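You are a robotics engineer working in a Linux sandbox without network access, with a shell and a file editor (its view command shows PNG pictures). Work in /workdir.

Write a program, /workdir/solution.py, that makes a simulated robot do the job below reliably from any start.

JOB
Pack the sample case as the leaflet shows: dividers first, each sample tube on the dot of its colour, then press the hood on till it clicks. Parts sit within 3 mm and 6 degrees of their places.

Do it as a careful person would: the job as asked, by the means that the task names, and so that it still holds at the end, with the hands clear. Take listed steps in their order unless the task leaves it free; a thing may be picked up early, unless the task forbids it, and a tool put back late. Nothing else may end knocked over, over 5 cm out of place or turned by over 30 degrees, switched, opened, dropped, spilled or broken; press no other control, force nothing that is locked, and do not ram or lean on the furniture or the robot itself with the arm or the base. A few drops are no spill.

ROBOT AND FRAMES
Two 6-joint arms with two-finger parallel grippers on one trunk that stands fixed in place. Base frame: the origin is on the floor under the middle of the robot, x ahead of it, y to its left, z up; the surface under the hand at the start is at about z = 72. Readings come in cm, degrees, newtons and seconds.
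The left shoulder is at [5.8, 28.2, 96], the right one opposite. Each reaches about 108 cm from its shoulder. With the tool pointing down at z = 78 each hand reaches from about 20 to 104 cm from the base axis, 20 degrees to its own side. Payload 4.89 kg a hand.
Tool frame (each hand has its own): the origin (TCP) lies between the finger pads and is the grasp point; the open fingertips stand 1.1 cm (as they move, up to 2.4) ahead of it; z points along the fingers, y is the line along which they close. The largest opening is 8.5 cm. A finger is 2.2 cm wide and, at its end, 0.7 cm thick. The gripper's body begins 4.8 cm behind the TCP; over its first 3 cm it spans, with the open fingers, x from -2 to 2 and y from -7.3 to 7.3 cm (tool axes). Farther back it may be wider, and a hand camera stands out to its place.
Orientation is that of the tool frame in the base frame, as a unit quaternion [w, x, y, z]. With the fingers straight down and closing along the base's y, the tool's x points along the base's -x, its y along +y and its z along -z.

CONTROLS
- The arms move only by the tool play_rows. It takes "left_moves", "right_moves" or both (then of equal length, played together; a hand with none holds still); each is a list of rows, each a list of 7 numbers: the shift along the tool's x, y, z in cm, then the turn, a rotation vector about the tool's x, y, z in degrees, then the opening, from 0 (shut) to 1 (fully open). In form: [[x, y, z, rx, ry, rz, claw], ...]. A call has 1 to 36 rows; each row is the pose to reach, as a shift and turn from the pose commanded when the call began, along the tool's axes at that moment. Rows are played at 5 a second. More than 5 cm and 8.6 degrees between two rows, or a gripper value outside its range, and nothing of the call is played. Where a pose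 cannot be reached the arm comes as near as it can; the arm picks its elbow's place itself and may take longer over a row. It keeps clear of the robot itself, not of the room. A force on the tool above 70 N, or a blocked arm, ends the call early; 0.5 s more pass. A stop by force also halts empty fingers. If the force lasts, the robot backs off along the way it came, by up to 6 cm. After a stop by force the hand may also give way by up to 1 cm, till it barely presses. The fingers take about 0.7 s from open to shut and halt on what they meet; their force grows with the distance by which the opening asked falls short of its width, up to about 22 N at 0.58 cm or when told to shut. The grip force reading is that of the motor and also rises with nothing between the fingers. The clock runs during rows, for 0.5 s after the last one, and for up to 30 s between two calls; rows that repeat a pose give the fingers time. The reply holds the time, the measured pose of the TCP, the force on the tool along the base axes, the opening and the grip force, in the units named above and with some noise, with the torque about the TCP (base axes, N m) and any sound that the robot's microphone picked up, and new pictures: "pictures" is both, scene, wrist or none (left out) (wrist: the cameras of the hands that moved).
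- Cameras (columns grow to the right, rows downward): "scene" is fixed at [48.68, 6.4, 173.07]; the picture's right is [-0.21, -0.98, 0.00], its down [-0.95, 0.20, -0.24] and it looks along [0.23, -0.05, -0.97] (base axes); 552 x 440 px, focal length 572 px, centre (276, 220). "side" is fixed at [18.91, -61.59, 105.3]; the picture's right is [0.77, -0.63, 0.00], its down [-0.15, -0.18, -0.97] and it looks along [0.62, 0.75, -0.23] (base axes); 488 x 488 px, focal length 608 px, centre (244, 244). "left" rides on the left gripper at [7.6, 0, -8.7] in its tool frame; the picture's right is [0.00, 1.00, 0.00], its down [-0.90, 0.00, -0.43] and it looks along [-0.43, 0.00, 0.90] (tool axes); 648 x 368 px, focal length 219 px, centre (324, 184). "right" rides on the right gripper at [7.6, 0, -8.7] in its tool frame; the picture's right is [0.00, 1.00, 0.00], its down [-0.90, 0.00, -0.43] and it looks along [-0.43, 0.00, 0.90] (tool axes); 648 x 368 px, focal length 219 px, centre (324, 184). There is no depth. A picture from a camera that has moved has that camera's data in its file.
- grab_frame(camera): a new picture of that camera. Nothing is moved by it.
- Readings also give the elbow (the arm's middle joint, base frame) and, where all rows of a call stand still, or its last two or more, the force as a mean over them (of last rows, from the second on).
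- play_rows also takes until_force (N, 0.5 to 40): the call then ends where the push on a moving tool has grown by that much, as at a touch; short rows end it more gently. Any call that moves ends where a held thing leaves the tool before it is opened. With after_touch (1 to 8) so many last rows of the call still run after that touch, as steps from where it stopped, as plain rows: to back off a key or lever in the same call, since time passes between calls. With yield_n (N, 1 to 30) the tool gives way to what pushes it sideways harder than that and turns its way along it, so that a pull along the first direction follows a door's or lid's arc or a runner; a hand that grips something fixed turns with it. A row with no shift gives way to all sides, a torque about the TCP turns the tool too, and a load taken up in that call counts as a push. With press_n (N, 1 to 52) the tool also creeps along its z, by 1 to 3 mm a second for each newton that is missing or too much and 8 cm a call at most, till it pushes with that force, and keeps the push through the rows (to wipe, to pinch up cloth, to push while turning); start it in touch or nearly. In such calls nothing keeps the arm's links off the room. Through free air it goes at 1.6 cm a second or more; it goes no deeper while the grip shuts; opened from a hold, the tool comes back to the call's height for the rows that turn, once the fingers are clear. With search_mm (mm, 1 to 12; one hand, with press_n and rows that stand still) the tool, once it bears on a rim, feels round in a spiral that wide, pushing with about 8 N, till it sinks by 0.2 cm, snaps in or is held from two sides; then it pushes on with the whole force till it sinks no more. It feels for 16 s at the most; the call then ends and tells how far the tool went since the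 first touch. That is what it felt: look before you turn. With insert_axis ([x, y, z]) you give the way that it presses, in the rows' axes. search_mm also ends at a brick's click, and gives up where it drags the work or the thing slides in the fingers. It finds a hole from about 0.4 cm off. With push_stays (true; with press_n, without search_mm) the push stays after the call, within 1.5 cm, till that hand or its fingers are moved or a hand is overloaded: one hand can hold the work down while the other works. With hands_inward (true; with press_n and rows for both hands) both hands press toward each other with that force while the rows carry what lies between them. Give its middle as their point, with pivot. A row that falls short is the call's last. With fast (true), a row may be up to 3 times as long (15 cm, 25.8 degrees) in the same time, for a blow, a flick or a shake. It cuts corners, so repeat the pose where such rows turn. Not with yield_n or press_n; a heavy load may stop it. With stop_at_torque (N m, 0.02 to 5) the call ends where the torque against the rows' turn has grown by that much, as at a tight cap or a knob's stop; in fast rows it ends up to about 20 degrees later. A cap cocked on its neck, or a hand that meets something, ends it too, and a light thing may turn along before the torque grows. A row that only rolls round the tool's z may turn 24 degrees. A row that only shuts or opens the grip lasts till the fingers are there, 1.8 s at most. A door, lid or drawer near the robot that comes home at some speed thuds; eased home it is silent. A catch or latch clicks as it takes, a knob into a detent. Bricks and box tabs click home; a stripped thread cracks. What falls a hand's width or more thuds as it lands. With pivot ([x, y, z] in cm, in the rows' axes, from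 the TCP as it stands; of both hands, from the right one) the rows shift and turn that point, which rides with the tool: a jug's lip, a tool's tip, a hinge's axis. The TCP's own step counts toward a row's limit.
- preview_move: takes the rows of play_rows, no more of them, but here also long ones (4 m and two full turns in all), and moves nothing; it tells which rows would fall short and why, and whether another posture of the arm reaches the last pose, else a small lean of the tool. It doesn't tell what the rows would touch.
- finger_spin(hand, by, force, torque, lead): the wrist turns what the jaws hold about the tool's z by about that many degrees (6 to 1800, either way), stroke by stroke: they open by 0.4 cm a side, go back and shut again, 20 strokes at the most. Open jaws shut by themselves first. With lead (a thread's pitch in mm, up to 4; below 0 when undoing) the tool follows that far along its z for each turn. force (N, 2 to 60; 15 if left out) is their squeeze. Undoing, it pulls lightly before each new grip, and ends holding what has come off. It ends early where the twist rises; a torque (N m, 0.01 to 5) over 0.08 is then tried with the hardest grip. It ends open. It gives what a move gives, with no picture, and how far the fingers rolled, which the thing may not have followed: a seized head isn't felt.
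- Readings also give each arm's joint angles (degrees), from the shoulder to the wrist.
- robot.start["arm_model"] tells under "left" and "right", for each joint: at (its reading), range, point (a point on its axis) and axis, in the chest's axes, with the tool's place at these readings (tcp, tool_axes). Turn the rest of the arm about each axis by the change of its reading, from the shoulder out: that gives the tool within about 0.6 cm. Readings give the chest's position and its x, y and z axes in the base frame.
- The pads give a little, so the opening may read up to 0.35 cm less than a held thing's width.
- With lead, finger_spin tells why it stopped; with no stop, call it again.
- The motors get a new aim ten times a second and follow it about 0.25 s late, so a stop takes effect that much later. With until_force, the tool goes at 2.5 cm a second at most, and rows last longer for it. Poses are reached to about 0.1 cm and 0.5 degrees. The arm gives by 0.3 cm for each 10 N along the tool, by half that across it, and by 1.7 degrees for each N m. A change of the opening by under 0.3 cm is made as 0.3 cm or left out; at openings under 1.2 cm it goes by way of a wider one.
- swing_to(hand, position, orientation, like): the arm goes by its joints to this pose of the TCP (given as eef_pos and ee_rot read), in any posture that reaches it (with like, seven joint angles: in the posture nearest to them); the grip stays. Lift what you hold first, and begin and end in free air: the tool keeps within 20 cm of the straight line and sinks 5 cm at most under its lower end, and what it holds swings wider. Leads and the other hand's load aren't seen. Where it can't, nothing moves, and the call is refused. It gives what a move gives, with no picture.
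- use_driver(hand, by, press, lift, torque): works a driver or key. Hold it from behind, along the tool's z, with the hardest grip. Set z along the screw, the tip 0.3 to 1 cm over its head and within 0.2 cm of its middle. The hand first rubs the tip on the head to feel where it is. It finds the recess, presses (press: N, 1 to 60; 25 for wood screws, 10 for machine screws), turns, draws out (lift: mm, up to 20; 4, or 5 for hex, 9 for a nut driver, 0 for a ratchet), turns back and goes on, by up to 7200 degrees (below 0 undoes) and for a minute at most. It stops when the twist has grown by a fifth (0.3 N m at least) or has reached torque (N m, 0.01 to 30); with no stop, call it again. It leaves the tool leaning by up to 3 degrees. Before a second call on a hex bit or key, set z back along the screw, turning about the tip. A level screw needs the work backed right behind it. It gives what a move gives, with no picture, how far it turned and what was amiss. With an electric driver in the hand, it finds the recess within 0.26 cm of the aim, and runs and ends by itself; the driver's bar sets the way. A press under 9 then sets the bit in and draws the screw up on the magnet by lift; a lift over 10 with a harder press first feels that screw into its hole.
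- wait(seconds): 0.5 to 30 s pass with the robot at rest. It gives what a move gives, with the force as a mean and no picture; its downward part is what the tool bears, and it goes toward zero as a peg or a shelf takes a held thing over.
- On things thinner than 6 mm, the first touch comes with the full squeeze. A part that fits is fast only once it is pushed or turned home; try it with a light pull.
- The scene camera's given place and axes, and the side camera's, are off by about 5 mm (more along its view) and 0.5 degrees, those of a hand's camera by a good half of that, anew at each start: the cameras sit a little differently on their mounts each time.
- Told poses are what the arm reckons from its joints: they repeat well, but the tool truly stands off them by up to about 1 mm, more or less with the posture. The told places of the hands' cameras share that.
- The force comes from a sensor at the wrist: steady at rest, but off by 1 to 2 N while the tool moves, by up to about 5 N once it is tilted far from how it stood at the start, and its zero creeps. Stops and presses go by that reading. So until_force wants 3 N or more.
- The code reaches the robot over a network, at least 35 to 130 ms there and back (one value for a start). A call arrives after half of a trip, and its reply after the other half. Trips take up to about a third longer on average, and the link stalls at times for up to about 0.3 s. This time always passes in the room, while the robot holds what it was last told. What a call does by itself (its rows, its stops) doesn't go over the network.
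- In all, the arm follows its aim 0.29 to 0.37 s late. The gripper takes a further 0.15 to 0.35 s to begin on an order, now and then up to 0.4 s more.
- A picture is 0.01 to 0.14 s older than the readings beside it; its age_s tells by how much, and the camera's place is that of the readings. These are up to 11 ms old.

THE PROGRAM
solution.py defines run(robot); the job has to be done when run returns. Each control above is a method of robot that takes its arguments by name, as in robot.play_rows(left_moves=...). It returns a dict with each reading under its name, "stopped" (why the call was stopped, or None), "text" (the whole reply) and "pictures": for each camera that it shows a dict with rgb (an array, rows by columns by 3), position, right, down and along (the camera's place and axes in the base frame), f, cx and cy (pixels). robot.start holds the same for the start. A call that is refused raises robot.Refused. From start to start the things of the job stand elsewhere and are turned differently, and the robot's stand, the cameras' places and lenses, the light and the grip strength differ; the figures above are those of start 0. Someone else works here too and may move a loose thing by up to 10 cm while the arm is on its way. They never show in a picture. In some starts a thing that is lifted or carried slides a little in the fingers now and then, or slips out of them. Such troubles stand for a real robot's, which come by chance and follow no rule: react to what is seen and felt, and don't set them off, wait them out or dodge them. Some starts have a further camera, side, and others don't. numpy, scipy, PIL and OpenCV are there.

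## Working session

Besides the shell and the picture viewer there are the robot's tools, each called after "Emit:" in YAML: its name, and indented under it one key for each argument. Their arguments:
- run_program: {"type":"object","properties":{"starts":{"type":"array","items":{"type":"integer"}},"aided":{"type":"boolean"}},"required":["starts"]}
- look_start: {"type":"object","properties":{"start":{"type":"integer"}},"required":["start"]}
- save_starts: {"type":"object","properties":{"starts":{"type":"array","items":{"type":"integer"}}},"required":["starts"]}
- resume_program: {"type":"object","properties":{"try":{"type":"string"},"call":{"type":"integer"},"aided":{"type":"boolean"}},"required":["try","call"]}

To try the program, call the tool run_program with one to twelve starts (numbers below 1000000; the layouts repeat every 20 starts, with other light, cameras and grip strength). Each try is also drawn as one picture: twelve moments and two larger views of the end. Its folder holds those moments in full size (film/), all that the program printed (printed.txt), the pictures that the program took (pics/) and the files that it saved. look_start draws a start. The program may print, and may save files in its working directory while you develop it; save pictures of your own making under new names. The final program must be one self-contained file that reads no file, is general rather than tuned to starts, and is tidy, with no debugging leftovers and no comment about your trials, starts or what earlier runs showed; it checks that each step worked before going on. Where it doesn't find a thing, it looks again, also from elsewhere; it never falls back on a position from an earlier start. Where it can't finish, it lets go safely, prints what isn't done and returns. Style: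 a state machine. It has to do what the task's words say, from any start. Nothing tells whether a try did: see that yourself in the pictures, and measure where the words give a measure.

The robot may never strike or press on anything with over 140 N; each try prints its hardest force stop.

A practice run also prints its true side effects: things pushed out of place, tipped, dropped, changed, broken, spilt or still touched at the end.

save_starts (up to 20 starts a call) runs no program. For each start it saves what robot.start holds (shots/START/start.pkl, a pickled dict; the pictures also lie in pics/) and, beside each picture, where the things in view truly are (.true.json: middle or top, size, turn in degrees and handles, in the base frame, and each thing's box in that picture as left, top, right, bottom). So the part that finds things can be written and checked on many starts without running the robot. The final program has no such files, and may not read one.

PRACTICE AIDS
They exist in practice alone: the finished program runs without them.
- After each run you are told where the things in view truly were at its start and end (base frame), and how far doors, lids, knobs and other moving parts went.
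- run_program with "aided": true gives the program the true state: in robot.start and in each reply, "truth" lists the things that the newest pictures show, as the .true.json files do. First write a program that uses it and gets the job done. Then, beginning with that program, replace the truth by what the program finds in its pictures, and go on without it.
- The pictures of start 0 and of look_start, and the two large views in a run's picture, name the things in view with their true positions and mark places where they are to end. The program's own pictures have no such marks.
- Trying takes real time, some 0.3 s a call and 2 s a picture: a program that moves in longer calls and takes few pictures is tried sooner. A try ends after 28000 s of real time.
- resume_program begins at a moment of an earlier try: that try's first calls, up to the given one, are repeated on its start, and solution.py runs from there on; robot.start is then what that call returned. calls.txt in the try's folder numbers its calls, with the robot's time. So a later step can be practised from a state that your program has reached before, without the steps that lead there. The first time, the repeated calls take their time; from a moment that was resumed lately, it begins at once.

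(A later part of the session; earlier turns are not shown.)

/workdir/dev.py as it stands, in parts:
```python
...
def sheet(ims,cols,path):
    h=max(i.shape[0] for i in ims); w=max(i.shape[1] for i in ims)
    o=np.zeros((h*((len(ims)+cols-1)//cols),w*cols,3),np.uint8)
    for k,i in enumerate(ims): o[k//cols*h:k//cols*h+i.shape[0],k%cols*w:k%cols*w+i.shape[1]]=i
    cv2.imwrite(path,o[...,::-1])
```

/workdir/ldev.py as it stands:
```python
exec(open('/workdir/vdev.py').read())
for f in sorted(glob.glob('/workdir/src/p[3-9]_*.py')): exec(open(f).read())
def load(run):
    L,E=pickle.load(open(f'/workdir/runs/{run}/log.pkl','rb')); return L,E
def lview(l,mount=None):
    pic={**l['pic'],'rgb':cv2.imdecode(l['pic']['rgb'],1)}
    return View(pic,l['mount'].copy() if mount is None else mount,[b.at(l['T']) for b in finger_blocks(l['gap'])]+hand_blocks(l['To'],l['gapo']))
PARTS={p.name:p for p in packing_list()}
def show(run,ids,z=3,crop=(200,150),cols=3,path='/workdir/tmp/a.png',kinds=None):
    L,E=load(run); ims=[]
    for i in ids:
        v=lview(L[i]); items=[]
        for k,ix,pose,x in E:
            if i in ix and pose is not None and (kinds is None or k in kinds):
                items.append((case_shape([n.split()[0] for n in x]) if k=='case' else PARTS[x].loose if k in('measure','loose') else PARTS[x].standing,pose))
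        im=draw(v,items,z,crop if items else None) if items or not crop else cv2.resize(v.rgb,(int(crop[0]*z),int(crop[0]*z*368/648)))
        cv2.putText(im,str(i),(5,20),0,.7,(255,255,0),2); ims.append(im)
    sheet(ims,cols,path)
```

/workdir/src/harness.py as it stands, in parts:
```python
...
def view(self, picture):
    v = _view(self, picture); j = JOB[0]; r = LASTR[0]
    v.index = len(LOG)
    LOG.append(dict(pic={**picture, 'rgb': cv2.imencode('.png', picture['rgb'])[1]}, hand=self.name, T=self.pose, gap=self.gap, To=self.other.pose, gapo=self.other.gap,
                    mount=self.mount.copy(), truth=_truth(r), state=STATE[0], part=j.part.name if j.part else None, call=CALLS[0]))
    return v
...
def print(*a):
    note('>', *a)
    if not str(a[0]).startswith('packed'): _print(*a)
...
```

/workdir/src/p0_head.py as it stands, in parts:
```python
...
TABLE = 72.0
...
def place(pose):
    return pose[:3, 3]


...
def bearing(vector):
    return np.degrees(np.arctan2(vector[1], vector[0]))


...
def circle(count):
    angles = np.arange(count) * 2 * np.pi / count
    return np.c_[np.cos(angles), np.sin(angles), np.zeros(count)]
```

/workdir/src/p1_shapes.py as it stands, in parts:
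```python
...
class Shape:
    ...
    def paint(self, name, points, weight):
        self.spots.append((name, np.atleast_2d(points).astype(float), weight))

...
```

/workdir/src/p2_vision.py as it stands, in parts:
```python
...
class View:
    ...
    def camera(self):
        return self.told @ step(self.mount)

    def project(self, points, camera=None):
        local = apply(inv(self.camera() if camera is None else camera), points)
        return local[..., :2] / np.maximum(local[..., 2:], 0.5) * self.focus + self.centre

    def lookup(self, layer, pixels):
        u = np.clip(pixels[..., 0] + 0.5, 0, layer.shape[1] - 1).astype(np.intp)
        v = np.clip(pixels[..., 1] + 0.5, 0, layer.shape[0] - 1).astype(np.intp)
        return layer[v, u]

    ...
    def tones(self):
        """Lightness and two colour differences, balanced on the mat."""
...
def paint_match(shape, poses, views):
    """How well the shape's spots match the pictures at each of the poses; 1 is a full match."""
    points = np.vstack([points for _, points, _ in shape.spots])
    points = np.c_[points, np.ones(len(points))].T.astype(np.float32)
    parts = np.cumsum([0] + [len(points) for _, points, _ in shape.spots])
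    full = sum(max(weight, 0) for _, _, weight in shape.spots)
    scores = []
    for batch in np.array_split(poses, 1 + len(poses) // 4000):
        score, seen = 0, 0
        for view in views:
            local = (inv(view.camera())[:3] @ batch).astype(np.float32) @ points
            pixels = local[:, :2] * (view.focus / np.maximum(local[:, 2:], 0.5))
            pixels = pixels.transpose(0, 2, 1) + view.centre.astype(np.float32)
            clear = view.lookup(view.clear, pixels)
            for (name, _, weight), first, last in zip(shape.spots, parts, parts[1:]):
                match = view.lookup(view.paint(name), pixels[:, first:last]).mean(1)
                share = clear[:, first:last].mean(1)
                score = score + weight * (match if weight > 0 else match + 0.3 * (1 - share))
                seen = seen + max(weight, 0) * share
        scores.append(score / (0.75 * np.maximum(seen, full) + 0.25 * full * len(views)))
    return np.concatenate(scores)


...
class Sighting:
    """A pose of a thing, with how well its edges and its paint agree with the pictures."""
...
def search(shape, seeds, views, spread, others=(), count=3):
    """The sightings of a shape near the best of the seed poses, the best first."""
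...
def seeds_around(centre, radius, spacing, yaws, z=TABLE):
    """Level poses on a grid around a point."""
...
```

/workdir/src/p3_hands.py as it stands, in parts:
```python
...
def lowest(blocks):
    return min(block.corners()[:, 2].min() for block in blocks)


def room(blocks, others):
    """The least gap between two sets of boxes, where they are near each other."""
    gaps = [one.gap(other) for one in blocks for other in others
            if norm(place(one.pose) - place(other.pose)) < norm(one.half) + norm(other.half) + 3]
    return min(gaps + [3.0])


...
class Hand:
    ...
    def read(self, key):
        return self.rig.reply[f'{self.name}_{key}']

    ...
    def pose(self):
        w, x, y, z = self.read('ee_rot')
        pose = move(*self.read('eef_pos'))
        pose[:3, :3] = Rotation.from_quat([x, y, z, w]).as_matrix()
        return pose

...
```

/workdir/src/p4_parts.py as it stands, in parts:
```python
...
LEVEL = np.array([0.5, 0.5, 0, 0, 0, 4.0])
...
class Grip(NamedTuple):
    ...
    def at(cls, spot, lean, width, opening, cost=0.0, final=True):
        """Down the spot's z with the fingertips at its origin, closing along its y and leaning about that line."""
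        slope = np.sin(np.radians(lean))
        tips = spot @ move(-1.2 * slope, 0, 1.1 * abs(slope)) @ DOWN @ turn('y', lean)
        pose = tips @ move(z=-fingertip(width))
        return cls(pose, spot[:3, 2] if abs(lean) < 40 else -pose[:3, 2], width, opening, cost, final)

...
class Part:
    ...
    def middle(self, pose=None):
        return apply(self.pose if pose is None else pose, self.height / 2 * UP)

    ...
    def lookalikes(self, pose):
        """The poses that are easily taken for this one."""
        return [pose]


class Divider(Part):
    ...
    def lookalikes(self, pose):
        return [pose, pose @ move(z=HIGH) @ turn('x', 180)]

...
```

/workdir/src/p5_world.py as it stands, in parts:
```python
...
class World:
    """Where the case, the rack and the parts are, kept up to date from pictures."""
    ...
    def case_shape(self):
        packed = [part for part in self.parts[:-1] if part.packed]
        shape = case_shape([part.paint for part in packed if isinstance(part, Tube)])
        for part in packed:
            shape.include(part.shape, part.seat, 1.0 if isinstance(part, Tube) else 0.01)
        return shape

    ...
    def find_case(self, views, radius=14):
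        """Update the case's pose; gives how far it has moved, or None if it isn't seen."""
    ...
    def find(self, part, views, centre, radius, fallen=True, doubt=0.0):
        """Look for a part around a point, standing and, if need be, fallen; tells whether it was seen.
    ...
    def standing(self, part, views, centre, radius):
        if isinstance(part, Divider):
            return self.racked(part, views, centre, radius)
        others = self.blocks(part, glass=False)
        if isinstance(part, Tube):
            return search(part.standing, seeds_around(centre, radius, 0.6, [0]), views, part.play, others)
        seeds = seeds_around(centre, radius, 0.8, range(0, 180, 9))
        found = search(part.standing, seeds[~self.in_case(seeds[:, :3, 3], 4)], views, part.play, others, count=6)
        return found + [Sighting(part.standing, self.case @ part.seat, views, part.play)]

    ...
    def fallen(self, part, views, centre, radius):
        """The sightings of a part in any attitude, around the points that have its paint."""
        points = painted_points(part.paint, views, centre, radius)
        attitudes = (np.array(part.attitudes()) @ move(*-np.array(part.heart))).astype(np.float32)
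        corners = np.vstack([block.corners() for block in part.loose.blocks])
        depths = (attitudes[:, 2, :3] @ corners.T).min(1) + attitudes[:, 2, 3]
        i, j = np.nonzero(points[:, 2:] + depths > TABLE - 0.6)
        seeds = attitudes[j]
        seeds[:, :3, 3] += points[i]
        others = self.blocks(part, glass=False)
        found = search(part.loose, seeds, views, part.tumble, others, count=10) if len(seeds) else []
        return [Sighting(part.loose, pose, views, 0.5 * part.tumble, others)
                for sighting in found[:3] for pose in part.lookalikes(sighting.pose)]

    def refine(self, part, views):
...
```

Emit:
run_program:
  starts: [1,5,15,17]
  aided: true

```text
start 1: the program ran to its end; ended at 727 s after 350 calls; force stops 0; side effects: none; picture: runs/016_start1/film.png
truly, at the start (base frame, cm): sample case middle [58.2, 1.4, 73.5], turned 15.0 degrees; long divider middle [63.4, -13.0, 73.7], turned 19.0 degrees; short divider middle [66.3, -21.5, 73.7], turned 19.0 degrees; short divider middle [65.3, -18.7, 73.7], turned 19.0 degrees; short divider middle [64.3, -15.8, 73.7], turned 19.0 degrees; sample tube middle [65.5, 18.9, 75.3], turned -79.0 degrees; sample tube middle [62.7, 25.5, 75.3], turned -119.0 degrees; sample tube middle [84.4, 20.7, 75.3], turned -1.0 degrees; sample tube middle [92.8, 29.9, 75.3], turned -97.0 degrees; sample tube middle [87.5, 35.8, 75.3], turned -24.0 degrees; sample tube middle [77.8, 19.9, 75.3], turned -159.0 degrees; sample tube middle [43.0, 19.9, 75.3], turned -52.0 degrees; sample tube middle [69.8, 28.6, 75.3], turned 1.0 degrees; case hood middle [83.1, 5.7, 76.1], turned -101.0 degrees; divider rack middle [64.8, -17.2, 72.6], turned 19.0 degrees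; thumb nut middle [67.0, 35.7, 72.8], turned 0.0 degrees
truly, at the end (base frame, cm): sample case middle [58.2, 1.4, 73.5], turned 14.0 degrees; long divider middle [58.2, 1.4, 73.7], turned 15.0 degrees; short divider middle [54.2, 0.3, 73.7], turned 104.0 degrees; short divider middle [62.3, 2.4, 73.7], turned 104.0 degrees; short divider middle [58.3, 1.4, 73.7], turned 104.0 degrees; sample tube middle [51.6, 1.8, 75.8], turned -95.0 degrees; sample tube middle [55.7, 2.9, 75.8], turned -135.0 degrees; sample tube middle [59.7, 3.9, 75.8], turned -34.0 degrees; sample tube middle [63.8, 5.0, 75.8], turned -113.0 degrees; sample tube middle [52.7, -2.3, 75.8], turned -100.0 degrees; sample tube middle [56.7, -1.2, 75.8], turned -145.0 degrees; sample tube middle [60.8, -0.1, 75.8], turned -23.0 degrees; sample tube middle [64.9, 0.9, 75.8], turned -44.0 degrees; case hood middle [58.2, 1.4, 77.7], turned 14.0 degrees; thumb nut middle [67.0, 35.7, 72.8], turned 0.0 degrees; duster middle [65.2, -60.9, 73.7], its own corners [[69.1, -51.8, 72.1], [64.3, -59.4, 72.0], [69.0, -62.9, 74.8], [68.3, -58.0, 72.2]], 29% lying open
pick yellow tube: it is no longer there
The case is packed and shut.
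calls 350 pics 150 cpu 62 t 727

start 5: the program ran to its end; ended at 692 s after 342 calls; force stops 0; side effects: none; picture: runs/016_start5/film.png
truly, at the start (base frame, cm): sample case middle [68.3, 13.2, 73.5], turned -97.0 degrees; long divider middle [70.3, -5.9, 73.7], turned 11.0 degrees; short divider middle [72.0, -14.8, 73.7], turned 11.0 degrees; short divider middle [71.4, -11.8, 73.7], turned 11.0 degrees; short divider middle [70.9, -8.9, 73.7], turned 11.0 degrees; sample tube middle [58.3, 13.5, 75.3], turned -71.0 degrees; sample tube middle [74.3, 33.7, 75.3], turned -36.0 degrees; sample tube middle [63.0, 29.2, 75.3], turned -143.0 degrees; sample tube middle [57.8, 1.0, 75.3], turned -2.0 degrees; sample tube middle [84.5, 26.7, 75.3], turned -41.0 degrees; sample tube middle [62.5, 35.8, 75.3], turned 176.0 degrees; sample tube middle [83.0, 33.5, 75.3], turned 121.0 degrees; sample tube middle [49.8, 23.2, 75.3], turned 38.0 degrees; case hood middle [81.5, 9.7, 76.1], turned -90.0 degrees; divider rack middle [71.1, -10.4, 72.6], turned 11.0 degrees; thumb nut middle [67.0, 40.7, 72.8], turned 0.0 degrees
truly, at the end (base frame, cm): sample case middle [68.3, 13.2, 73.5], turned -97.0 degrees; long divider middle [68.4, 13.2, 73.7], turned 83.0 degrees; short divider middle [68.9, 17.4, 73.7], turned -7.0 degrees; short divider middle [67.8, 9.0, 73.7], turned -7.0 degrees; short divider middle [68.3, 13.2, 73.7], turned -7.0 degrees; sample tube middle [71.2, 19.2, 75.8], turned -63.0 degrees; sample tube middle [70.7, 15.0, 75.8], turned -43.0 degrees; sample tube middle [70.1, 10.8, 75.8], turned -149.0 degrees; sample tube middle [69.6, 6.7, 75.8], turned 21.0 degrees; sample tube middle [67.0, 19.7, 75.8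], turned -48.0 degrees; sample tube middle [66.5, 15.6, 75.8], turned 168.0 degrees; sample tube middle [65.9, 11.3, 75.8], turned 113.0 degrees; sample tube middle [65.5, 7.1, 75.8], turned 20.0 degrees; case hood middle [68.3, 13.2, 77.7], turned -97.0 degrees; thumb nut middle [67.0, 40.7, 72.8], turned 0.0 degrees; duster middle [65.2, -55.9, 73.7], its own corners [[69.1, -46.8, 72.1], [64.3, -54.4, 72.0], [69.0, -57.9, 74.8], [68.3, -53.0, 72.2]], 29% lying open
The case is packed and shut.
calls 342 pics 144 cpu 53 t 692

start 15: the program ran to its end; ended at 708 s after 354 calls; force stops 0; side effects: none; picture: runs/016_start15/film.png
truly, at the start (base frame, cm): sample case middle [59.6, -0.1, 73.5], turned 28.0 degrees; long divider middle [59.6, -17.3, 73.7], turned 32.0 degrees; short divider middle [64.3, -24.9, 73.7], turned 32.0 degrees; short divider middle [62.7, -22.4, 73.7], turned 32.0 degrees; short divider middle [61.1, -19.8, 73.7], turned 32.0 degrees; sample tube middle [87.4, 20.4, 75.3], turned -68.0 degrees; sample tube middle [78.7, 21.9, 75.3], turned -99.0 degrees; sample tube middle [59.2, 13.5, 75.3], turned -175.0 degrees; sample tube middle [67.5, 19.8, 75.3], turned -171.0 degrees; sample tube middle [89.1, 27.8, 75.3], turned -176.0 degrees; sample tube middle [79.4, 12.7, 75.3], turned 13.0 degrees; sample tube middle [48.5, 16.3, 75.3], turned -5.0 degrees; sample tube middle [65.9, 13.7, 75.3], turned -6.0 degrees; case hood middle [84.9, -1.4, 76.1], turned -88.0 degrees; thumb nut middle [67.0, 30.7, 72.8], turned 0.0 degrees; loose plunger middle [79.6, 33.8, 73.5], turned -90.0 degrees
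truly, at the end (base frame, cm): sample case middle [59.5, 0.0, 73.5], turned 28.0 degrees; long divider middle [59.5, -0.1, 73.7], turned 28.0 degrees; short divider middle [55.8, -2.0, 73.7], turned -61.0 degrees; short divider middle [63.2, 2.0, 73.7], turned -62.0 degrees; short divider middle [59.5, -0.1, 73.8], turned -61.0 degrees; sample tube middle [52.9, -1.1, 75.8], turned -99.0 degrees; sample tube middle [56.6, 0.8, 75.8], turned -102.0 degrees; sample tube middle [60.3, 2.8, 75.8], turned -161.0 degrees; sample tube middle [63.9, 4.9, 75.8], turned -157.0 degrees; sample tube middle [54.9, -4.9, 75.8], turned 122.0 degrees; sample tube middle [58.6, -2.9, 75.8], turned -34.0 degrees; sample tube middle [62.3, -0.8, 75.8], turned -50.0 degrees; sample tube middle [66.0, 1.1, 75.8], turned -24.0 degrees; case hood middle [59.5, 0.0, 77.7], turned -152.0 degrees; thumb nut middle [67.0, 30.7, 72.8], turned 0.0 degrees; divider rack middle [61.9, -21.1, 72.6], turned 32.0 degrees
The case is packed and shut.
calls 354 pics 144 cpu 59 t 708

start 17: the program ran to its end; ended at 509 s after 189 calls; force stops 0; side effects: none; picture: runs/016_start17/film.png
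truly, at the start (base frame, cm): sample case middle [68.9, 12.8, 73.5], turned -88.0 degrees; long divider middle [70.7, -4.3, 73.7], turned -11.0 degrees; short divider middle [69.0, -13.1, 73.7], turned -11.0 degrees; short divider middle [69.6, -10.2, 73.7], turned -11.0 degrees; short divider middle [70.1, -7.2, 73.7], turned -11.0 degrees; sample tube middle [57.0, 9.6, 75.3], turned 113.0 degrees; sample tube middle [57.4, 44.2, 75.3], turned -38.0 degrees; sample tube middle [85.1, 22.4, 75.3], turned -91.0 degrees; sample tube middle [69.3, 26.9, 75.3], turned 150.0 degrees; sample tube middle [87.6, 33.2, 75.3], turned 118.0 degrees; sample tube middle [49.8, 24.8, 75.3], turned -46.0 degrees; sample tube middle [65.5, 33.9, 75.3], turned 155.0 degrees; sample tube middle [57.3, 24.2, 75.3], turned 50.0 degrees; case hood middle [81.5, 9.7, 76.1], turned -90.0 degrees; thumb nut middle [67.0, 40.7, 72.8], turned 0.0 degrees; small spring middle [75.4, 47.5, 73.0], turned 0.0 degrees
truly, at the end (base frame, cm): sample case middle [68.9, 12.9, 73.5], turned -88.0 degrees; long divider middle [68.9, 12.9, 73.7], turned -88.0 degrees; short divider middle [68.7, 17.0, 73.7], turned 2.0 degrees; short divider middle [68.9, 12.9, 73.7], turned 3.0 degrees; short divider middle [69.1, 8.7, 73.7], turned 3.0 degrees; sample tube middle [70.7, 19.3, 75.8], turned 115.0 degrees; sample tube middle [57.4, 44.2, 75.3], turned -38.0 degrees; sample tube middle [85.1, 22.4, 75.3], turned -91.0 degrees; sample tube middle [69.3, 26.9, 75.3], turned 150.0 degrees; sample tube middle [87.6, 33.2, 75.3], turned 118.0 degrees; sample tube middle [49.8, 24.8, 75.3], turned -46.0 degrees; sample tube middle [65.5, 33.9, 75.3], turned 155.0 degrees; sample tube middle [57.3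, 24.2, 75.3], turned 50.0 degrees; case hood middle [81.5, 9.7, 76.1], turned -90.0 degrees; thumb nut middle [67.0, 40.7, 72.8], turned 0.0 degrees; duster middle [65.2, -55.9, 73.7], its own corners [[69.1, -46.8, 72.1], [64.3, -54.4, 72.0], [69.0, -57.9, 74.8], [68.3, -53.0, 72.2]], 29% lying open
pick red tube: no hand can get at it
pick red tube: no hand can get at it
pick red tube: no hand can get at it
pick red tube: no hand can get at it
pick red tube: no hand can get at it
pick red tube: no hand can get at it
pick red tube: no hand can get at it
pick red tube: no hand can get at it
pick red tube: it is no longer there
Not done: red tube, yellow tube, blue tube, purple tube, orange tube, green tube, white tube, hood
calls 189 pics 113 cpu 120 t 509
```

```bash
cd /workdir && sed -n '1,22p' runs/016_start17/notes.txt | cut -c1-170;  grep -n -A28 "LOCATE red tube" runs/016_start17/notes.txt | cut -c1-190 | head -40; tail -22 runs/016_start17/notes.txt | cut -c1-190; python summ2.py 016 v
```

```text
CALIBRATE  right #0 t=0
  mounts [ 0.33  0.27 -0.1   0.15 -0.04  0.1 ] [0. 0. 0. 0. 0. 0.] 0.90+0.86 0.97+0.95 0.91+0.92 0.90+0.91 0.94+0.84 0.95+0.92 0.99+0.95 [(np.float64(0.9), 'err[-0.01 -0.
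CALIBRATE  right #9 t=27
  mounts [ 0.33  0.27 -0.1   0.15 -0.04  0.1 ] [ 0.01 -0.29 -0.23  0.2   0.14 -0.33] 0.94+0.84 0.95+0.84 0.97+0.95 0.98+0.93 0.91+0.88 0.93+0.89 0.96+0.93 0.97+0.90 [(np.
SURVEY  right #18 t=54
  case [16, 17, 18, 19] 0.06 .91+.83 err[-0.07 -0.05 -0.03] tilt 0.0/0
  find long divider [16, 17, 18, 19] True .83+.71 .83+.71 .54+.44 1.00+.90 .53+.47 .57+.50 err[-0.03 -0.09  0.17] tilt 1.0/0
  find first short divider [16, 17, 18, 19] True .84+.71 1.00+.89 1.00+.89 1.00+.92 err[-0.06 -0.07  0.21] tilt 0.6/0
  find second short divider [16, 17, 18, 19] True .91+.71 1.00+.89 1.00+.92 err[-0.05 -0.08  0.19] tilt 1.3/0
  find third short divider [16, 17, 18, 19] True .91+.71 1.00+.92 err[-0.07 -0.11  0.17] tilt 0.5/0
  find black tube [16, 17, 18, 19] True .75+.49 err[-0.08  0.    0.04] tilt 1.2/0
  find red tube [16, 17, 18, 19] False .26+.22 .84+.18 .27+.20 
  find yellow tube [16, 17, 18, 19] True .72+.78 err[ 0.02 -0.08  0.  ] tilt 2.7/0
  find blue tube [16, 17, 18, 19] True .83+.88 err[-0.11 -0.08 -0.03] tilt 2.0/0
  find purple tube [16, 17, 18, 19] True .82+.60 err[-0.1  -0.01 -0.01] tilt 2.5/0
  find orange tube [16, 17, 18, 19] True .76+.53 err[-0.05 -0.01 -0.01] tilt 2.1/0
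  find green tube [16, 17, 18, 19] True .92+.56 err[-0.09 -0.04  0.01] tilt 2.0/0
  find white tube [16, 17, 18, 19] True .71+.70 .29+.52 .72+.69 err[-0.01 -0.04 -0.02] tilt 3.6/0
  find hood [16, 17, 18, 19] True .91+.65 .91+.66 .90+.65 .35+.03 err[-0.07 -0.09  0.06] tilt 0.0/0
CHOOSE  right #23 t=68
LOCATE long divider right #23 t=68
  plan ('left', 'cost 1.0 slant 1 width 0.3', True) cpu 0.1
140:LOCATE red tube left #141 t=313
141-  plan None cpu 1.3
142-  fallen 0.51+0.62 0.47+0.63 0.48+0.58
143-  find red tube [68, 69] True .51+.23 .45+.16 .44+.24 .50+.60 .39+.54 .49+.62 .43+.62 err[-1.96 -4.72 -2.56] tilt 83.7/0 LOOSE
144-  plan None cpu 1.3
145-  fallen 0.55+0.58 0.53+0.46 0.53+0.54
146-  find red tube [70, 71] True .49+.23 .47+.17 .47+.18 .39+.53 .41+.55 .58+.48 .51+.58 err[-0.   -2.57 -3.09] tilt 88.7/0 LOOSE
147-PICK red tube left #145 t=334
148-  plan None cpu 1.5
149-TROUBLE no hand can get at it
150-> pick red tube: no hand can get at it
151-RECOVER red tube left #145 t=334
152-SEEK red tube left #145 t=334
153-  case [72, 73, 74] 0.11 .82+.55 err[ 0.01 -0.18 -0.03] tilt 0.0/0
154-  fallen 0.60+0.36 0.60+0.36 0.58+0.36
155-  find red tube [72, 73, 74] True .49+.20 .45+.11 .53+.34 .43+.48 .48+.40 .62+.36 .60+.36 err[-1.02 -4.91 -3.68] tilt 101.0/0 LOOSE
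156:LOCATE red tube left #148 t=344
157-  plan None cpu 1.2
158-  fallen 0.52+0.54 0.58+0.53 0.49+0.57
159-  find red tube [75, 76] True .46+.18 .51+.24 .54+.15 .45+.55 .49+.49 .50+.54 .41+.60 err[-0.02 -2.76 -3.43] tilt 104.2/0 LOOSE
160-PICK red tube left #150 t=353
161-  plan None cpu 1.1
162-TROUBLE no hand can get at it
163-> pick red tube: no hand can get at it
164-RECOVER red tube left #150 t=353
165-SEEK red tube left #150 t=353
166-  case [77, 78, 79] 0.01 .82+.55 err[ 0.01 -0.17 -0.03] tilt 0.0/0
167-  fallen 0.61+0.34 0.54+0.42 0.52+0.40
168-  find red tube [77, 78, 79] True .50+.17 .46+.14 .45+.12 .47+.45 .50+.42 .55+.43 .47+.39 err[-1.31 -4.55 -3.19] tilt 95.3/0 LOOSE
169:LOCATE red tube left #153 t=363
170-  plan None cpu 1.0
171-  fallen 0.63+0.54 0.52+0.57 0.47+0.45
172-  find red tube [80, 81] True .50+.20 .42+.16 .49+.22 .40+.62 .46+.47 .44+.51 .43+.52 err[ 0.04 -2.72 -3.46] tilt 90.9/0 LOOSE
173-PICK red tube left #155 t=372
174-  plan None cpu 1.8
175-TROUBLE no hand can get at it
176-> pick red tube: no hand can get at it
177-RECOVER red tube left #155 t=372
178-SEEK red tube left #155 t=372
179-  case [82, 83, 84] 0.02 .84+.55 err[ 0.   -0.16 -0.03] tilt 0.0/0
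  find red tube [105, 106] True .46+.21 .53+.18 .47+.24 .41+.48 .48+.45 .51+.43 .40+.45 err[ 0.27 -2.92 -3.59] tilt 95.5/0 LOOSE
PICK red tube left #180 t=471
  plan None cpu 1.2
TROUBLE no hand can get at it
> pick red tube: no hand can get at it
RECOVER red tube left #180 t=471
SEEK red tube left #180 t=471
  case [107, 108, 109] 0.01 .83+.57 err[ 0.   -0.18 -0.03] tilt 0.0/0
  fallen 0.67+0.42 0.59+0.41 0.47+0.42
  find red tube [107, 108, 109] True .50+.19 .50+.16 .48+.47 .48+.42 .39+.38 .62+.46 .65+.43 err[-1.27 -4.33 -3.4 ] tilt 93.7/0 LOOSE
LOCATE red tube left #183 t=481
  plan None cpu 1.2
  fallen 0.46+0.60 0.58+0.48 0.50+0.52
  find red tube [110, 111] True .50+.23 .45+.17 .45+.16 .45+.60 .47+.52 .51+.39 .40+.48 err[-0.23 -2.01 -2.24] tilt 88.9/0 LOOSE
PICK red tube left #185 t=490
  plan ('left', 'cost 35.5 slant 1 width 3.6', False) cpu 6.5
  refine red tube [112] False .47+-.00 err[-0.23 -2.01 -2.24] tilt 88.9/0
TROUBLE it is no longer there
> pick red tube: it is no longer there
GIVE_UP red tube left #187 t=504
FINISH red tube left #187 t=504
> Not done: red tube, yellow tube, blue tube, purple tube, orange tube, green tube, white tube, hood
016_start1 > The case is packed and shut. snap [-5.5, 3.8, 25.5] catch 
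   confirm (0.13, 0.9, 'hood', 'True') (0.05, 1.4, 'long', 'True') [] hold (0.73, 'white', 0.14, 1.5) (0.74, 'red', 0.18, 0.5) case (0.66, 0.72, 'white') refine (0.77, 0.73, 'black tube') (0.85, 0.64, 'hood')
016_start15 > The case is packed and shut. snap [-4.4, -0.7, 20.0] catch first:0.45 first:0.34 first:0.35 first:0.36 first:0.31 first:0.29
   confirm (0.17, 0.3, 'hood', 'True') (0.07, 1.1, 'hood', 'True') [] hold (0.71, 'hood', 0.04, 0.6) (0.75, 'red', 0.22, 1.3) case (0.5, 0.83, 'hood') refine (0.79, 0.71, 'black tube') (0.84, 0.65, 'hood')
016_start17 > Not done: red tube, yellow tube, blue  snap  catch second:2.57
   confirm (0.09, 0.5, 'black', 'True') (0.05, 1.1, 'long', 'True') [] hold (0.77, 'black', 0.06, 0.4) (0.91, 'first', 0.4, 3.7) case (0.81, 0.57, 'red') refine (0.81, 0.83, 'black tube') (0.95, 0.76, 'third short divider')
016_start5 > The case is packed and shut. snap [-6.1, 1.4, 26.2] catch 
   confirm (0.12, 0.2, 'hood', 'True') (0.09, 1.5, 'long', 'True') [] hold (0.73, 'red', 0.04, 0.6) (0.75, 'red', 0.17, 0.7) case (0.58, 0.11, 'hood') refine (0.71, 0.88, 'purple tube') (0.83, 0.59, 'hood')
```

```bash
cd /workdir && sed -n '128,140p' runs/016_start17/notes.txt | cut -c1-190; python - <<'E'
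exec(open('ldev.py').read())
L,E=load('016_start17')
ims=[]
for i in (18,68,69,72):
    v=lview(L[i]); ims.append(v.rgb)
    p=v.project(np.array([[57.4+1.3,44.2,77.16]]))[0].round().astype(int); print(i,v.rgb[p[1],p[0]],v.tones[p[1],p[0]], np.degrees(np.arctan2(*v.tones[p[1],p[0]][:0:-1])), v.paint('red')[p[1],p[0]])
sheet(ims,2,'/workdir/tmp/a.png')
E
```

```text
   #131 l [70.81 19.15 80.17] F [0.5, 0.3, 0.3] T [-0.06, 0.0, 0.01] gap 1.61 stopped in row 9 (left hand): force was asked; the commanded []
  height 0.01
CHECK black tube left #131 t=293
  case [62, 63] 0.01 .89+.60 err[-0.01 -0.1  -0.03] tilt 0.0/0
  refine black tube [62, 63] True .81+.83 err[ 0.03 -0.1  -0.11] tilt 0.4/0
  confirm True [-0.01 -0.01 -0.01 -0.19 -0.32 -0.  ]
> packed the black tube
CHOOSE black tube left #135 t=298
SEEK red tube left #135 t=298
  case [64, 65, 66, 67] 0.05 .85+.61 err[-0.05 -0.1  -0.03] tilt 0.0/0
  fallen 0.56+0.38 0.52+0.39 0.40+0.47
  find red tube [64, 65, 66, 67] True .27+.22 .83+.17 .52+.15 .42+.39 .40+.50 .45+.40 .42+.36 err[ 0.14 -6.52 -3.83] tilt 90.6/0 LOOSE
LOCATE red tube left #141 t=313
18 [181  51  56] [-0.47  1.18 -0.54] -24.750067 0.9961216Traceback (most recent call last):
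  File "<stdin>", line 6, in <module>
IndexError: index -9682 is out of bounds for axis 0 with size 368
```

View /workdir/tmp/a.png

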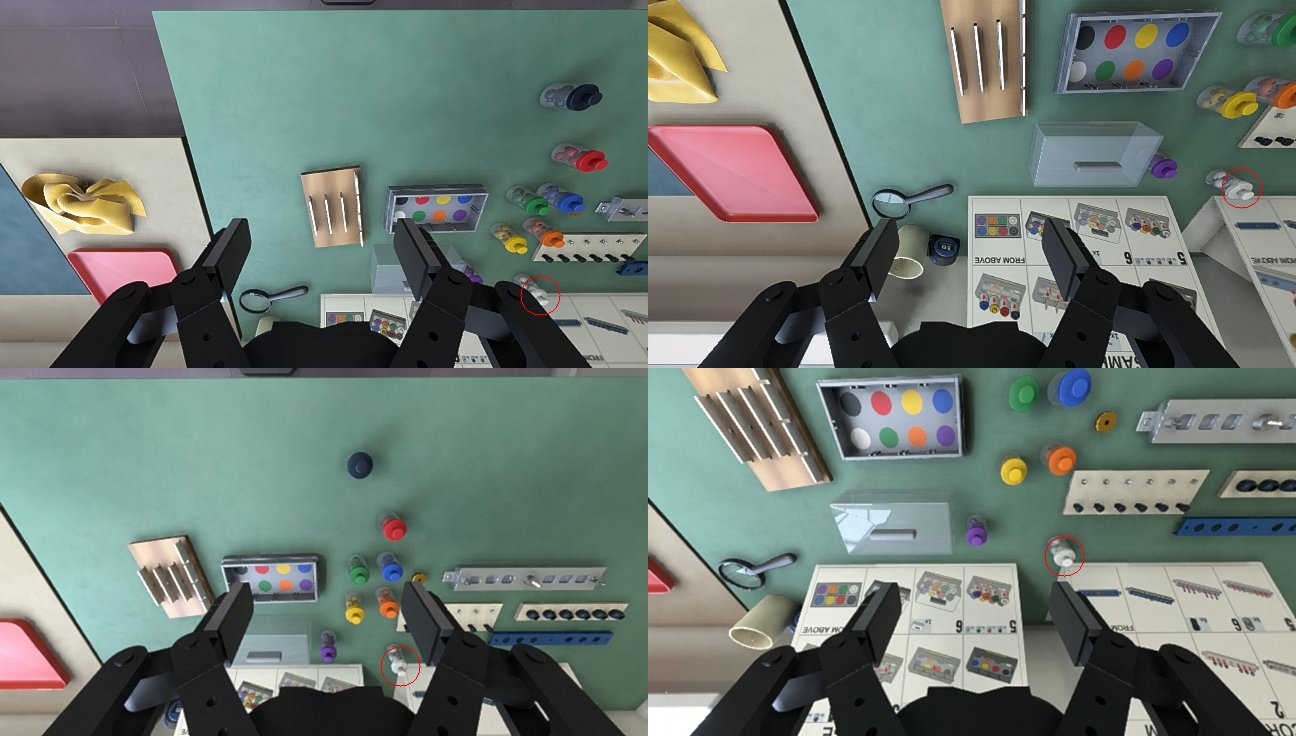

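```bash
cd /workdir && python - <<'E'
exec(open('ldev.py').read())
L,E=load('016_start17')
ims=[]
for i in (16,17,18,19,68,69):
    v=lview(L[i]); im=v.rgb.copy()
    p=v.project(np.array([[57.4,44.2,77.16]]))[0].round().astype(int); print(i,p)
    if abs(p).max()<2000: cv2.circle(im,tuple(p.tolist()),20,(255,255,0),1)
    ims.append(im)
sheet(ims,2,'/workdir/tmp/a.png')
print([ (i,pose[:3,3]) for k,i,pose,x in E if x=='red tube' and pose is not None][:3])
E
```

```text
16 [678 151]
17 [ 949 -126]
18 [468 144]
19 [ 577 -140]
68 [  7298 -10121]
69 [ 1109 -1040]
[([64, 65, 66, 67], array([70.43,  9.53, 72.  ])), ([68, 69], array([65.53, 14.02, 72.88])), ([70, 71], array([70.18, 19.96, 72.63]))]
```

View /workdir/tmp/a.png

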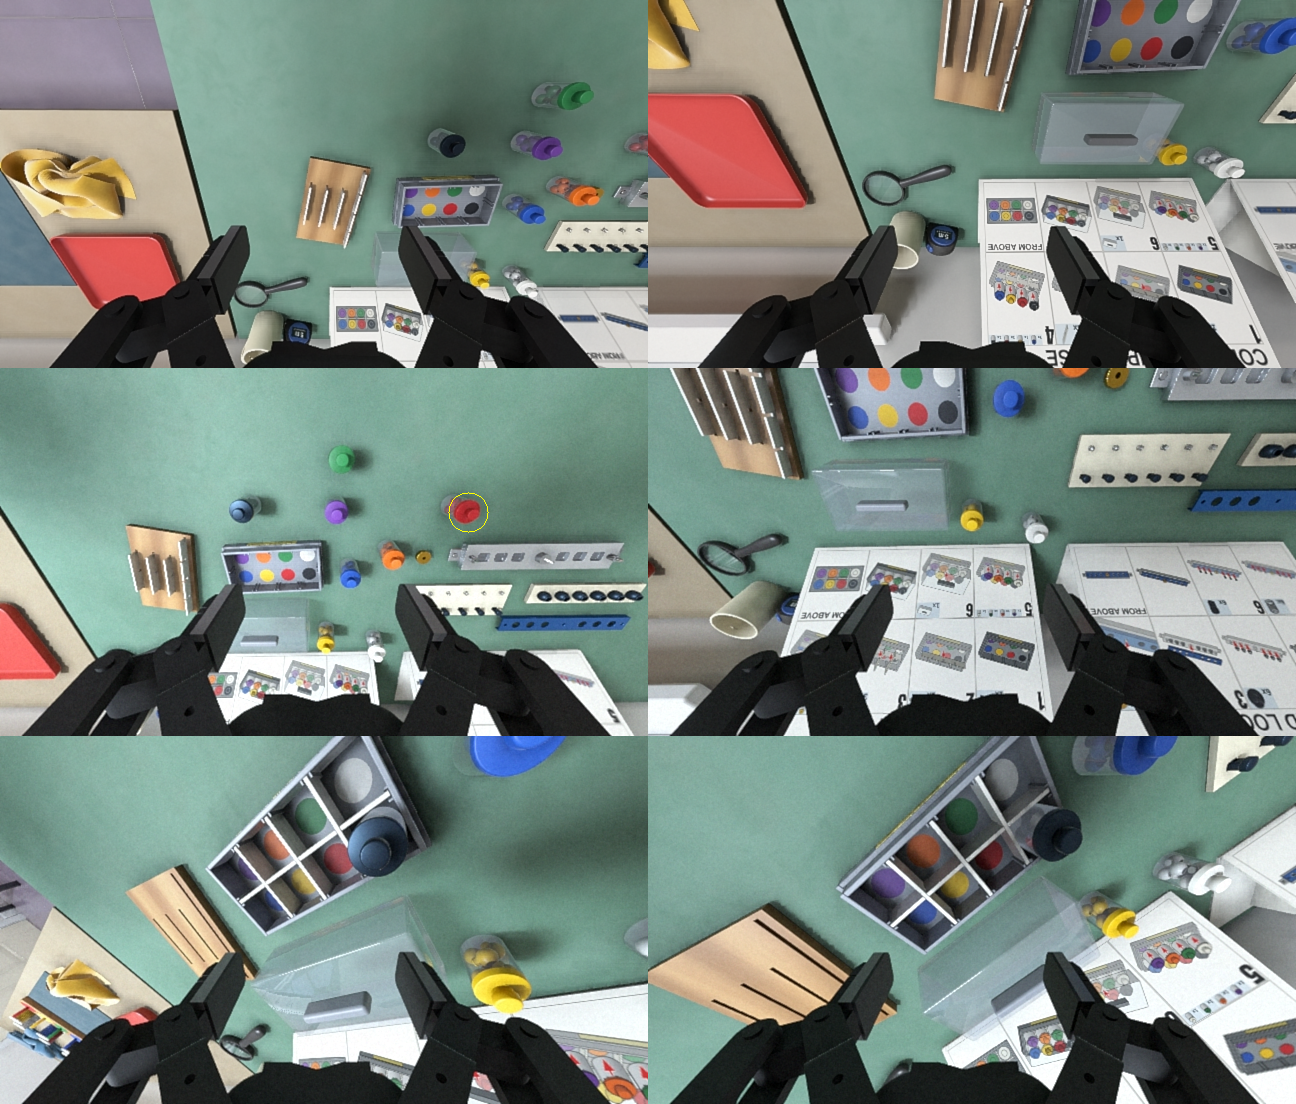

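```bash
cd /workdir && python - <<'E'
def sub(f,a,b,n=1):
    s=open('src/'+f).read(); assert s.count(a)>=1,(f,a); open('src/'+f,'w').write(s.replace(a,b) if n==0 else s.replace(a,b,n))
sub('p2_vision.py','''    points = np.vstack([points for _, points, _ in shape.spots])
    points = np.c_[points, np.ones(len(points))].T.astype(np.float32)
    parts = np.cumsum([0] + [len(points) for _, points, _ in shape.spots])
    full = sum(max(weight, 0) for _, _, weight in shape.spots)
    scores = []
''','''    points = np.vstack([points for _, points, _ in shape.spots])
    points = np.c_[points, np.ones(len(points))].T.astype(np.float32)
    parts = np.cumsum([0] + [len(points) for _, points, _ in shape.spots])
    weights = np.concatenate([np.full(len(points), weight / len(points)) for _, points, weight in shape.spots])
    on, beside = np.maximum(weights, 0), np.maximum(-weights, 0)
    scores = []
''')
sub('p2_vision.py','''            clear = view.lookup(view.clear, pixels)
            for (name, _, weight), first, last in zip(shape.spots, parts, parts[1:]):
                match = view.lookup(view.paint(name), pixels[:, first:last]).mean(1)
                share = clear[:, first:last].mean(1)
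                score = score + weight * (match if weight > 0 else match + 0.3 * (1 - share))
                seen = seen + max(weight, 0) * share
        scores.append(score / (0.75 * np.maximum(seen, full) + 0.25 * full * len(views)))
''','''            for (name, _, weight), first, last in zip(shape.spots, parts, parts[1:]):
                score = score + weight * view.lookup(view.paint(name), pixels[:, first:last]).mean(1)
            clear = view.lookup(view.clear, pixels)
            share = clear @ on / on.sum()
            score, seen = score - 0.3 * share * (~clear @ beside), seen + share
        scores.append(score / on.sum() / (0.8 * np.maximum(seen, 1) + 0.2 * len(views)))
''')
sub('p5_world.py','''        return [Sighting(part.loose, pose, views, 0.5 * part.tumble, others)
                for sighting in found[:3] for pose in part.lookalikes(sighting.pose)]
''','''        found = [sighting for sighting in found if self.has_room(sighting)]
        return [Sighting(part.loose, pose, views, 0.5 * part.tumble, others)
                for sighting in found[:3] for pose in part.lookalikes(sighting.pose)]

    def has_room(self, sighting):
        """Whether a thing can be where it seems to be: above the table, and not inside the case's walls or load."""
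        blocks = [block.at(sighting.pose) for block in sighting.shape.blocks]
        solid = [block.at(self.case) for block in self.case_shape().blocks]
        return lowest(blocks) > TABLE - 0.7 and (not sighting.shape.opaque or room(blocks, solid) > -0.5)
''')
sub('p5_world.py','''            return search(part.standing, seeds_around(centre, radius, 0.6, [0]), views, part.play, others)
''','''            return search(part.standing, seeds_around(centre, radius, 0.6, [0]), views, part.play, others, count=4)
''')
open('t_survey.py','w').write('''exec(open('/workdir/ldev.py').read())
for d in sorted(sum([glob.glob(f'/workdir/runs/{a}*') for a in sys.argv[1:]],[])):
    L,E=load(d.split('/')[-1]); S=[l for l in L if l['state']=='survey'][:4]
    if len(S)<4: continue
    V=[lview(l) for l in S]; w=World(); w.find_case(V,40) if 0 else None
    w.case=[e[2] for e in E if e[0]=='case'][0]
    T={(t['name'],*np.round(t['centre'])):t for l in S for t in (l['truth'] or [])}
    c=np.mean([place(v.camera()) for v in V],0)+(12,0,0); out=[]
    for p in w.parts:
        f=w.standing(p,V,c,48); ok=w.find(p,V,c,48,fallen=False,doubt=.4)
        want={'Divider':'divider','Tube':'sample tube','Hood':'case hood'}[type(p).__name__]
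        e=min([norm(p.middle()-t['centre']) for t in T.values() if t['name'].endswith(want)],default=9) if ok else -1
        far=[s.score for s in f if ok and norm(p.middle(s.pose)-p.middle())>3]
        b=max(f,key=lambda s:s.score,default=None)
        if b is None or not ok or e>.6 or b.paint<.45 or b.score-max(far,default=0)<.35: out.append('%s e%.1f %s rival %.2f'%(p.name,e,b and '%.2f+%.2f'%(b.edges,b.paint),max(far,default=0)))
    print(d.split('/')[-1],out,flush=True)
''')
E
time python t_survey.py 014 016
```

```text
014_start100 []
014_start101 []
014_start102 []
014_start103 ['long divider e-1.0 None rival 0.00', 'second short divider e-1.0 None rival 0.00', 'third short divider e-1.0 None rival 0.00']
014_start104 ['white tube e0.5 0.79+0.44 rival 0.78']
014_start105 []
014_start106 []
014_start107 []
014_start108 []
014_start109 []
016_start1 []
016_start15 []
016_start17 []
016_start5 []
real	3m51.994s
user	3m53.756s
sys	0m0.717s
```

```bash
cd /workdir && sed -n '5,12p' runs/014_start103/notes.txt | cut -c1-170; python - <<'E'
exec(open('ldev.py').read())
L,E=load('014_start103'); S=[l for l in L if l['state']=='survey'][:4]
V=[lview(l) for l in S]; w=World(); w.case=[e[2] for e in E if e[0]=='case'][0]
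c=np.mean([place(v.camera()) for v in V],0)+(12,0,0)
for k in range(3):
    f=search(w.rack_shape, seeds_around(c, 53, 0.9, range(0, 180, 9)), V, LEVEL, count=3)
    print([(place(s.pose),round(bearing(s.pose[:,0])),round(s.edges,2),round(s.paint,2)) for s in f])
print([(t['centre'],t['yaw']) for t in S[0]['truth'] if 'rack' in t['name'] or 'long' in t['name']])
sheet([v.rgb for v in V]+[np.dstack([v.paint('wood')*255]*3).astype(np.uint8) for v in V[:2]],2,'tmp/a.png')
E
```

```text
SURVEY  right #18 t=53
  case [16, 17, 18, 19] 0.06 .92+.78 err[ 0.05 -0.01  0.04] tilt 0.0/0
  find long divider [16, 17, 18, 19] True .48+.65 .89+.71 1.00+.91 .48+.43 .56+.46 .53+.45 err[ 0.15 -0.03  0.06] tilt 1.0/0
  find first short divider [16, 17, 18, 19] True .91+.71 1.00+.86 1.00+.90 1.00+.88 err[ 0.14 -0.04 -0.05] tilt 1.6/0
  find second short divider [16, 17, 18, 19] True .93+.71 1.00+.90 1.00+.87 err[ 0.09 -0.03  0.04] tilt 0.9/0
  find third short divider [16, 17, 18, 19] True .93+.71 1.00+.88 err[ 0.11 -0.01  0.03] tilt 1.7/0
  find black tube [16, 17, 18, 19] True .78+.88 err[-0.03  0.12 -0.07] tilt 1.8/0
  find red tube [16, 17, 18, 19] True .84+.83 err[ 0.05  0.07 -0.08] tilt 1.1/0
[(array([ 73.93, -18.15,  72.  ]), -7, np.float64(0.89), np.float64(0.73)), (array([ 73.93, -18.15,  72.  ]), 173, np.float64(0.89), np.float64(0.7)), (array([ 73.92, -18.65,  72.  ]), 169, np.float64(0.48), np.float64(0.66))]
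[(array([ 73.93, -18.15,  72.  ]), 173, np.float64(0.89), np.float64(0.7)), (array([ 73.93, -18.15,  72.  ]), 173, np.float64(0.89), np.float64(0.7)), (array([ 74.03, -17.71,  72.  ]), -10, np.float64(0.59), np.float64(0.74))]
[(array([ 73.93, -18.15,  72.  ]), -7, np.float64(0.89), np.float64(0.73)), (array([ 73.93, -18.15,  72.  ]), 173, np.float64(0.89), np.float64(0.7)), (array([ 73.92, -18.64,  72.  ]), 169, np.float64(0.48), np.float64(0.66))]
[([74.3, -13.7, 73.7], -7.0), ([73.8, -18.2, 72.6], -7.0)]
```

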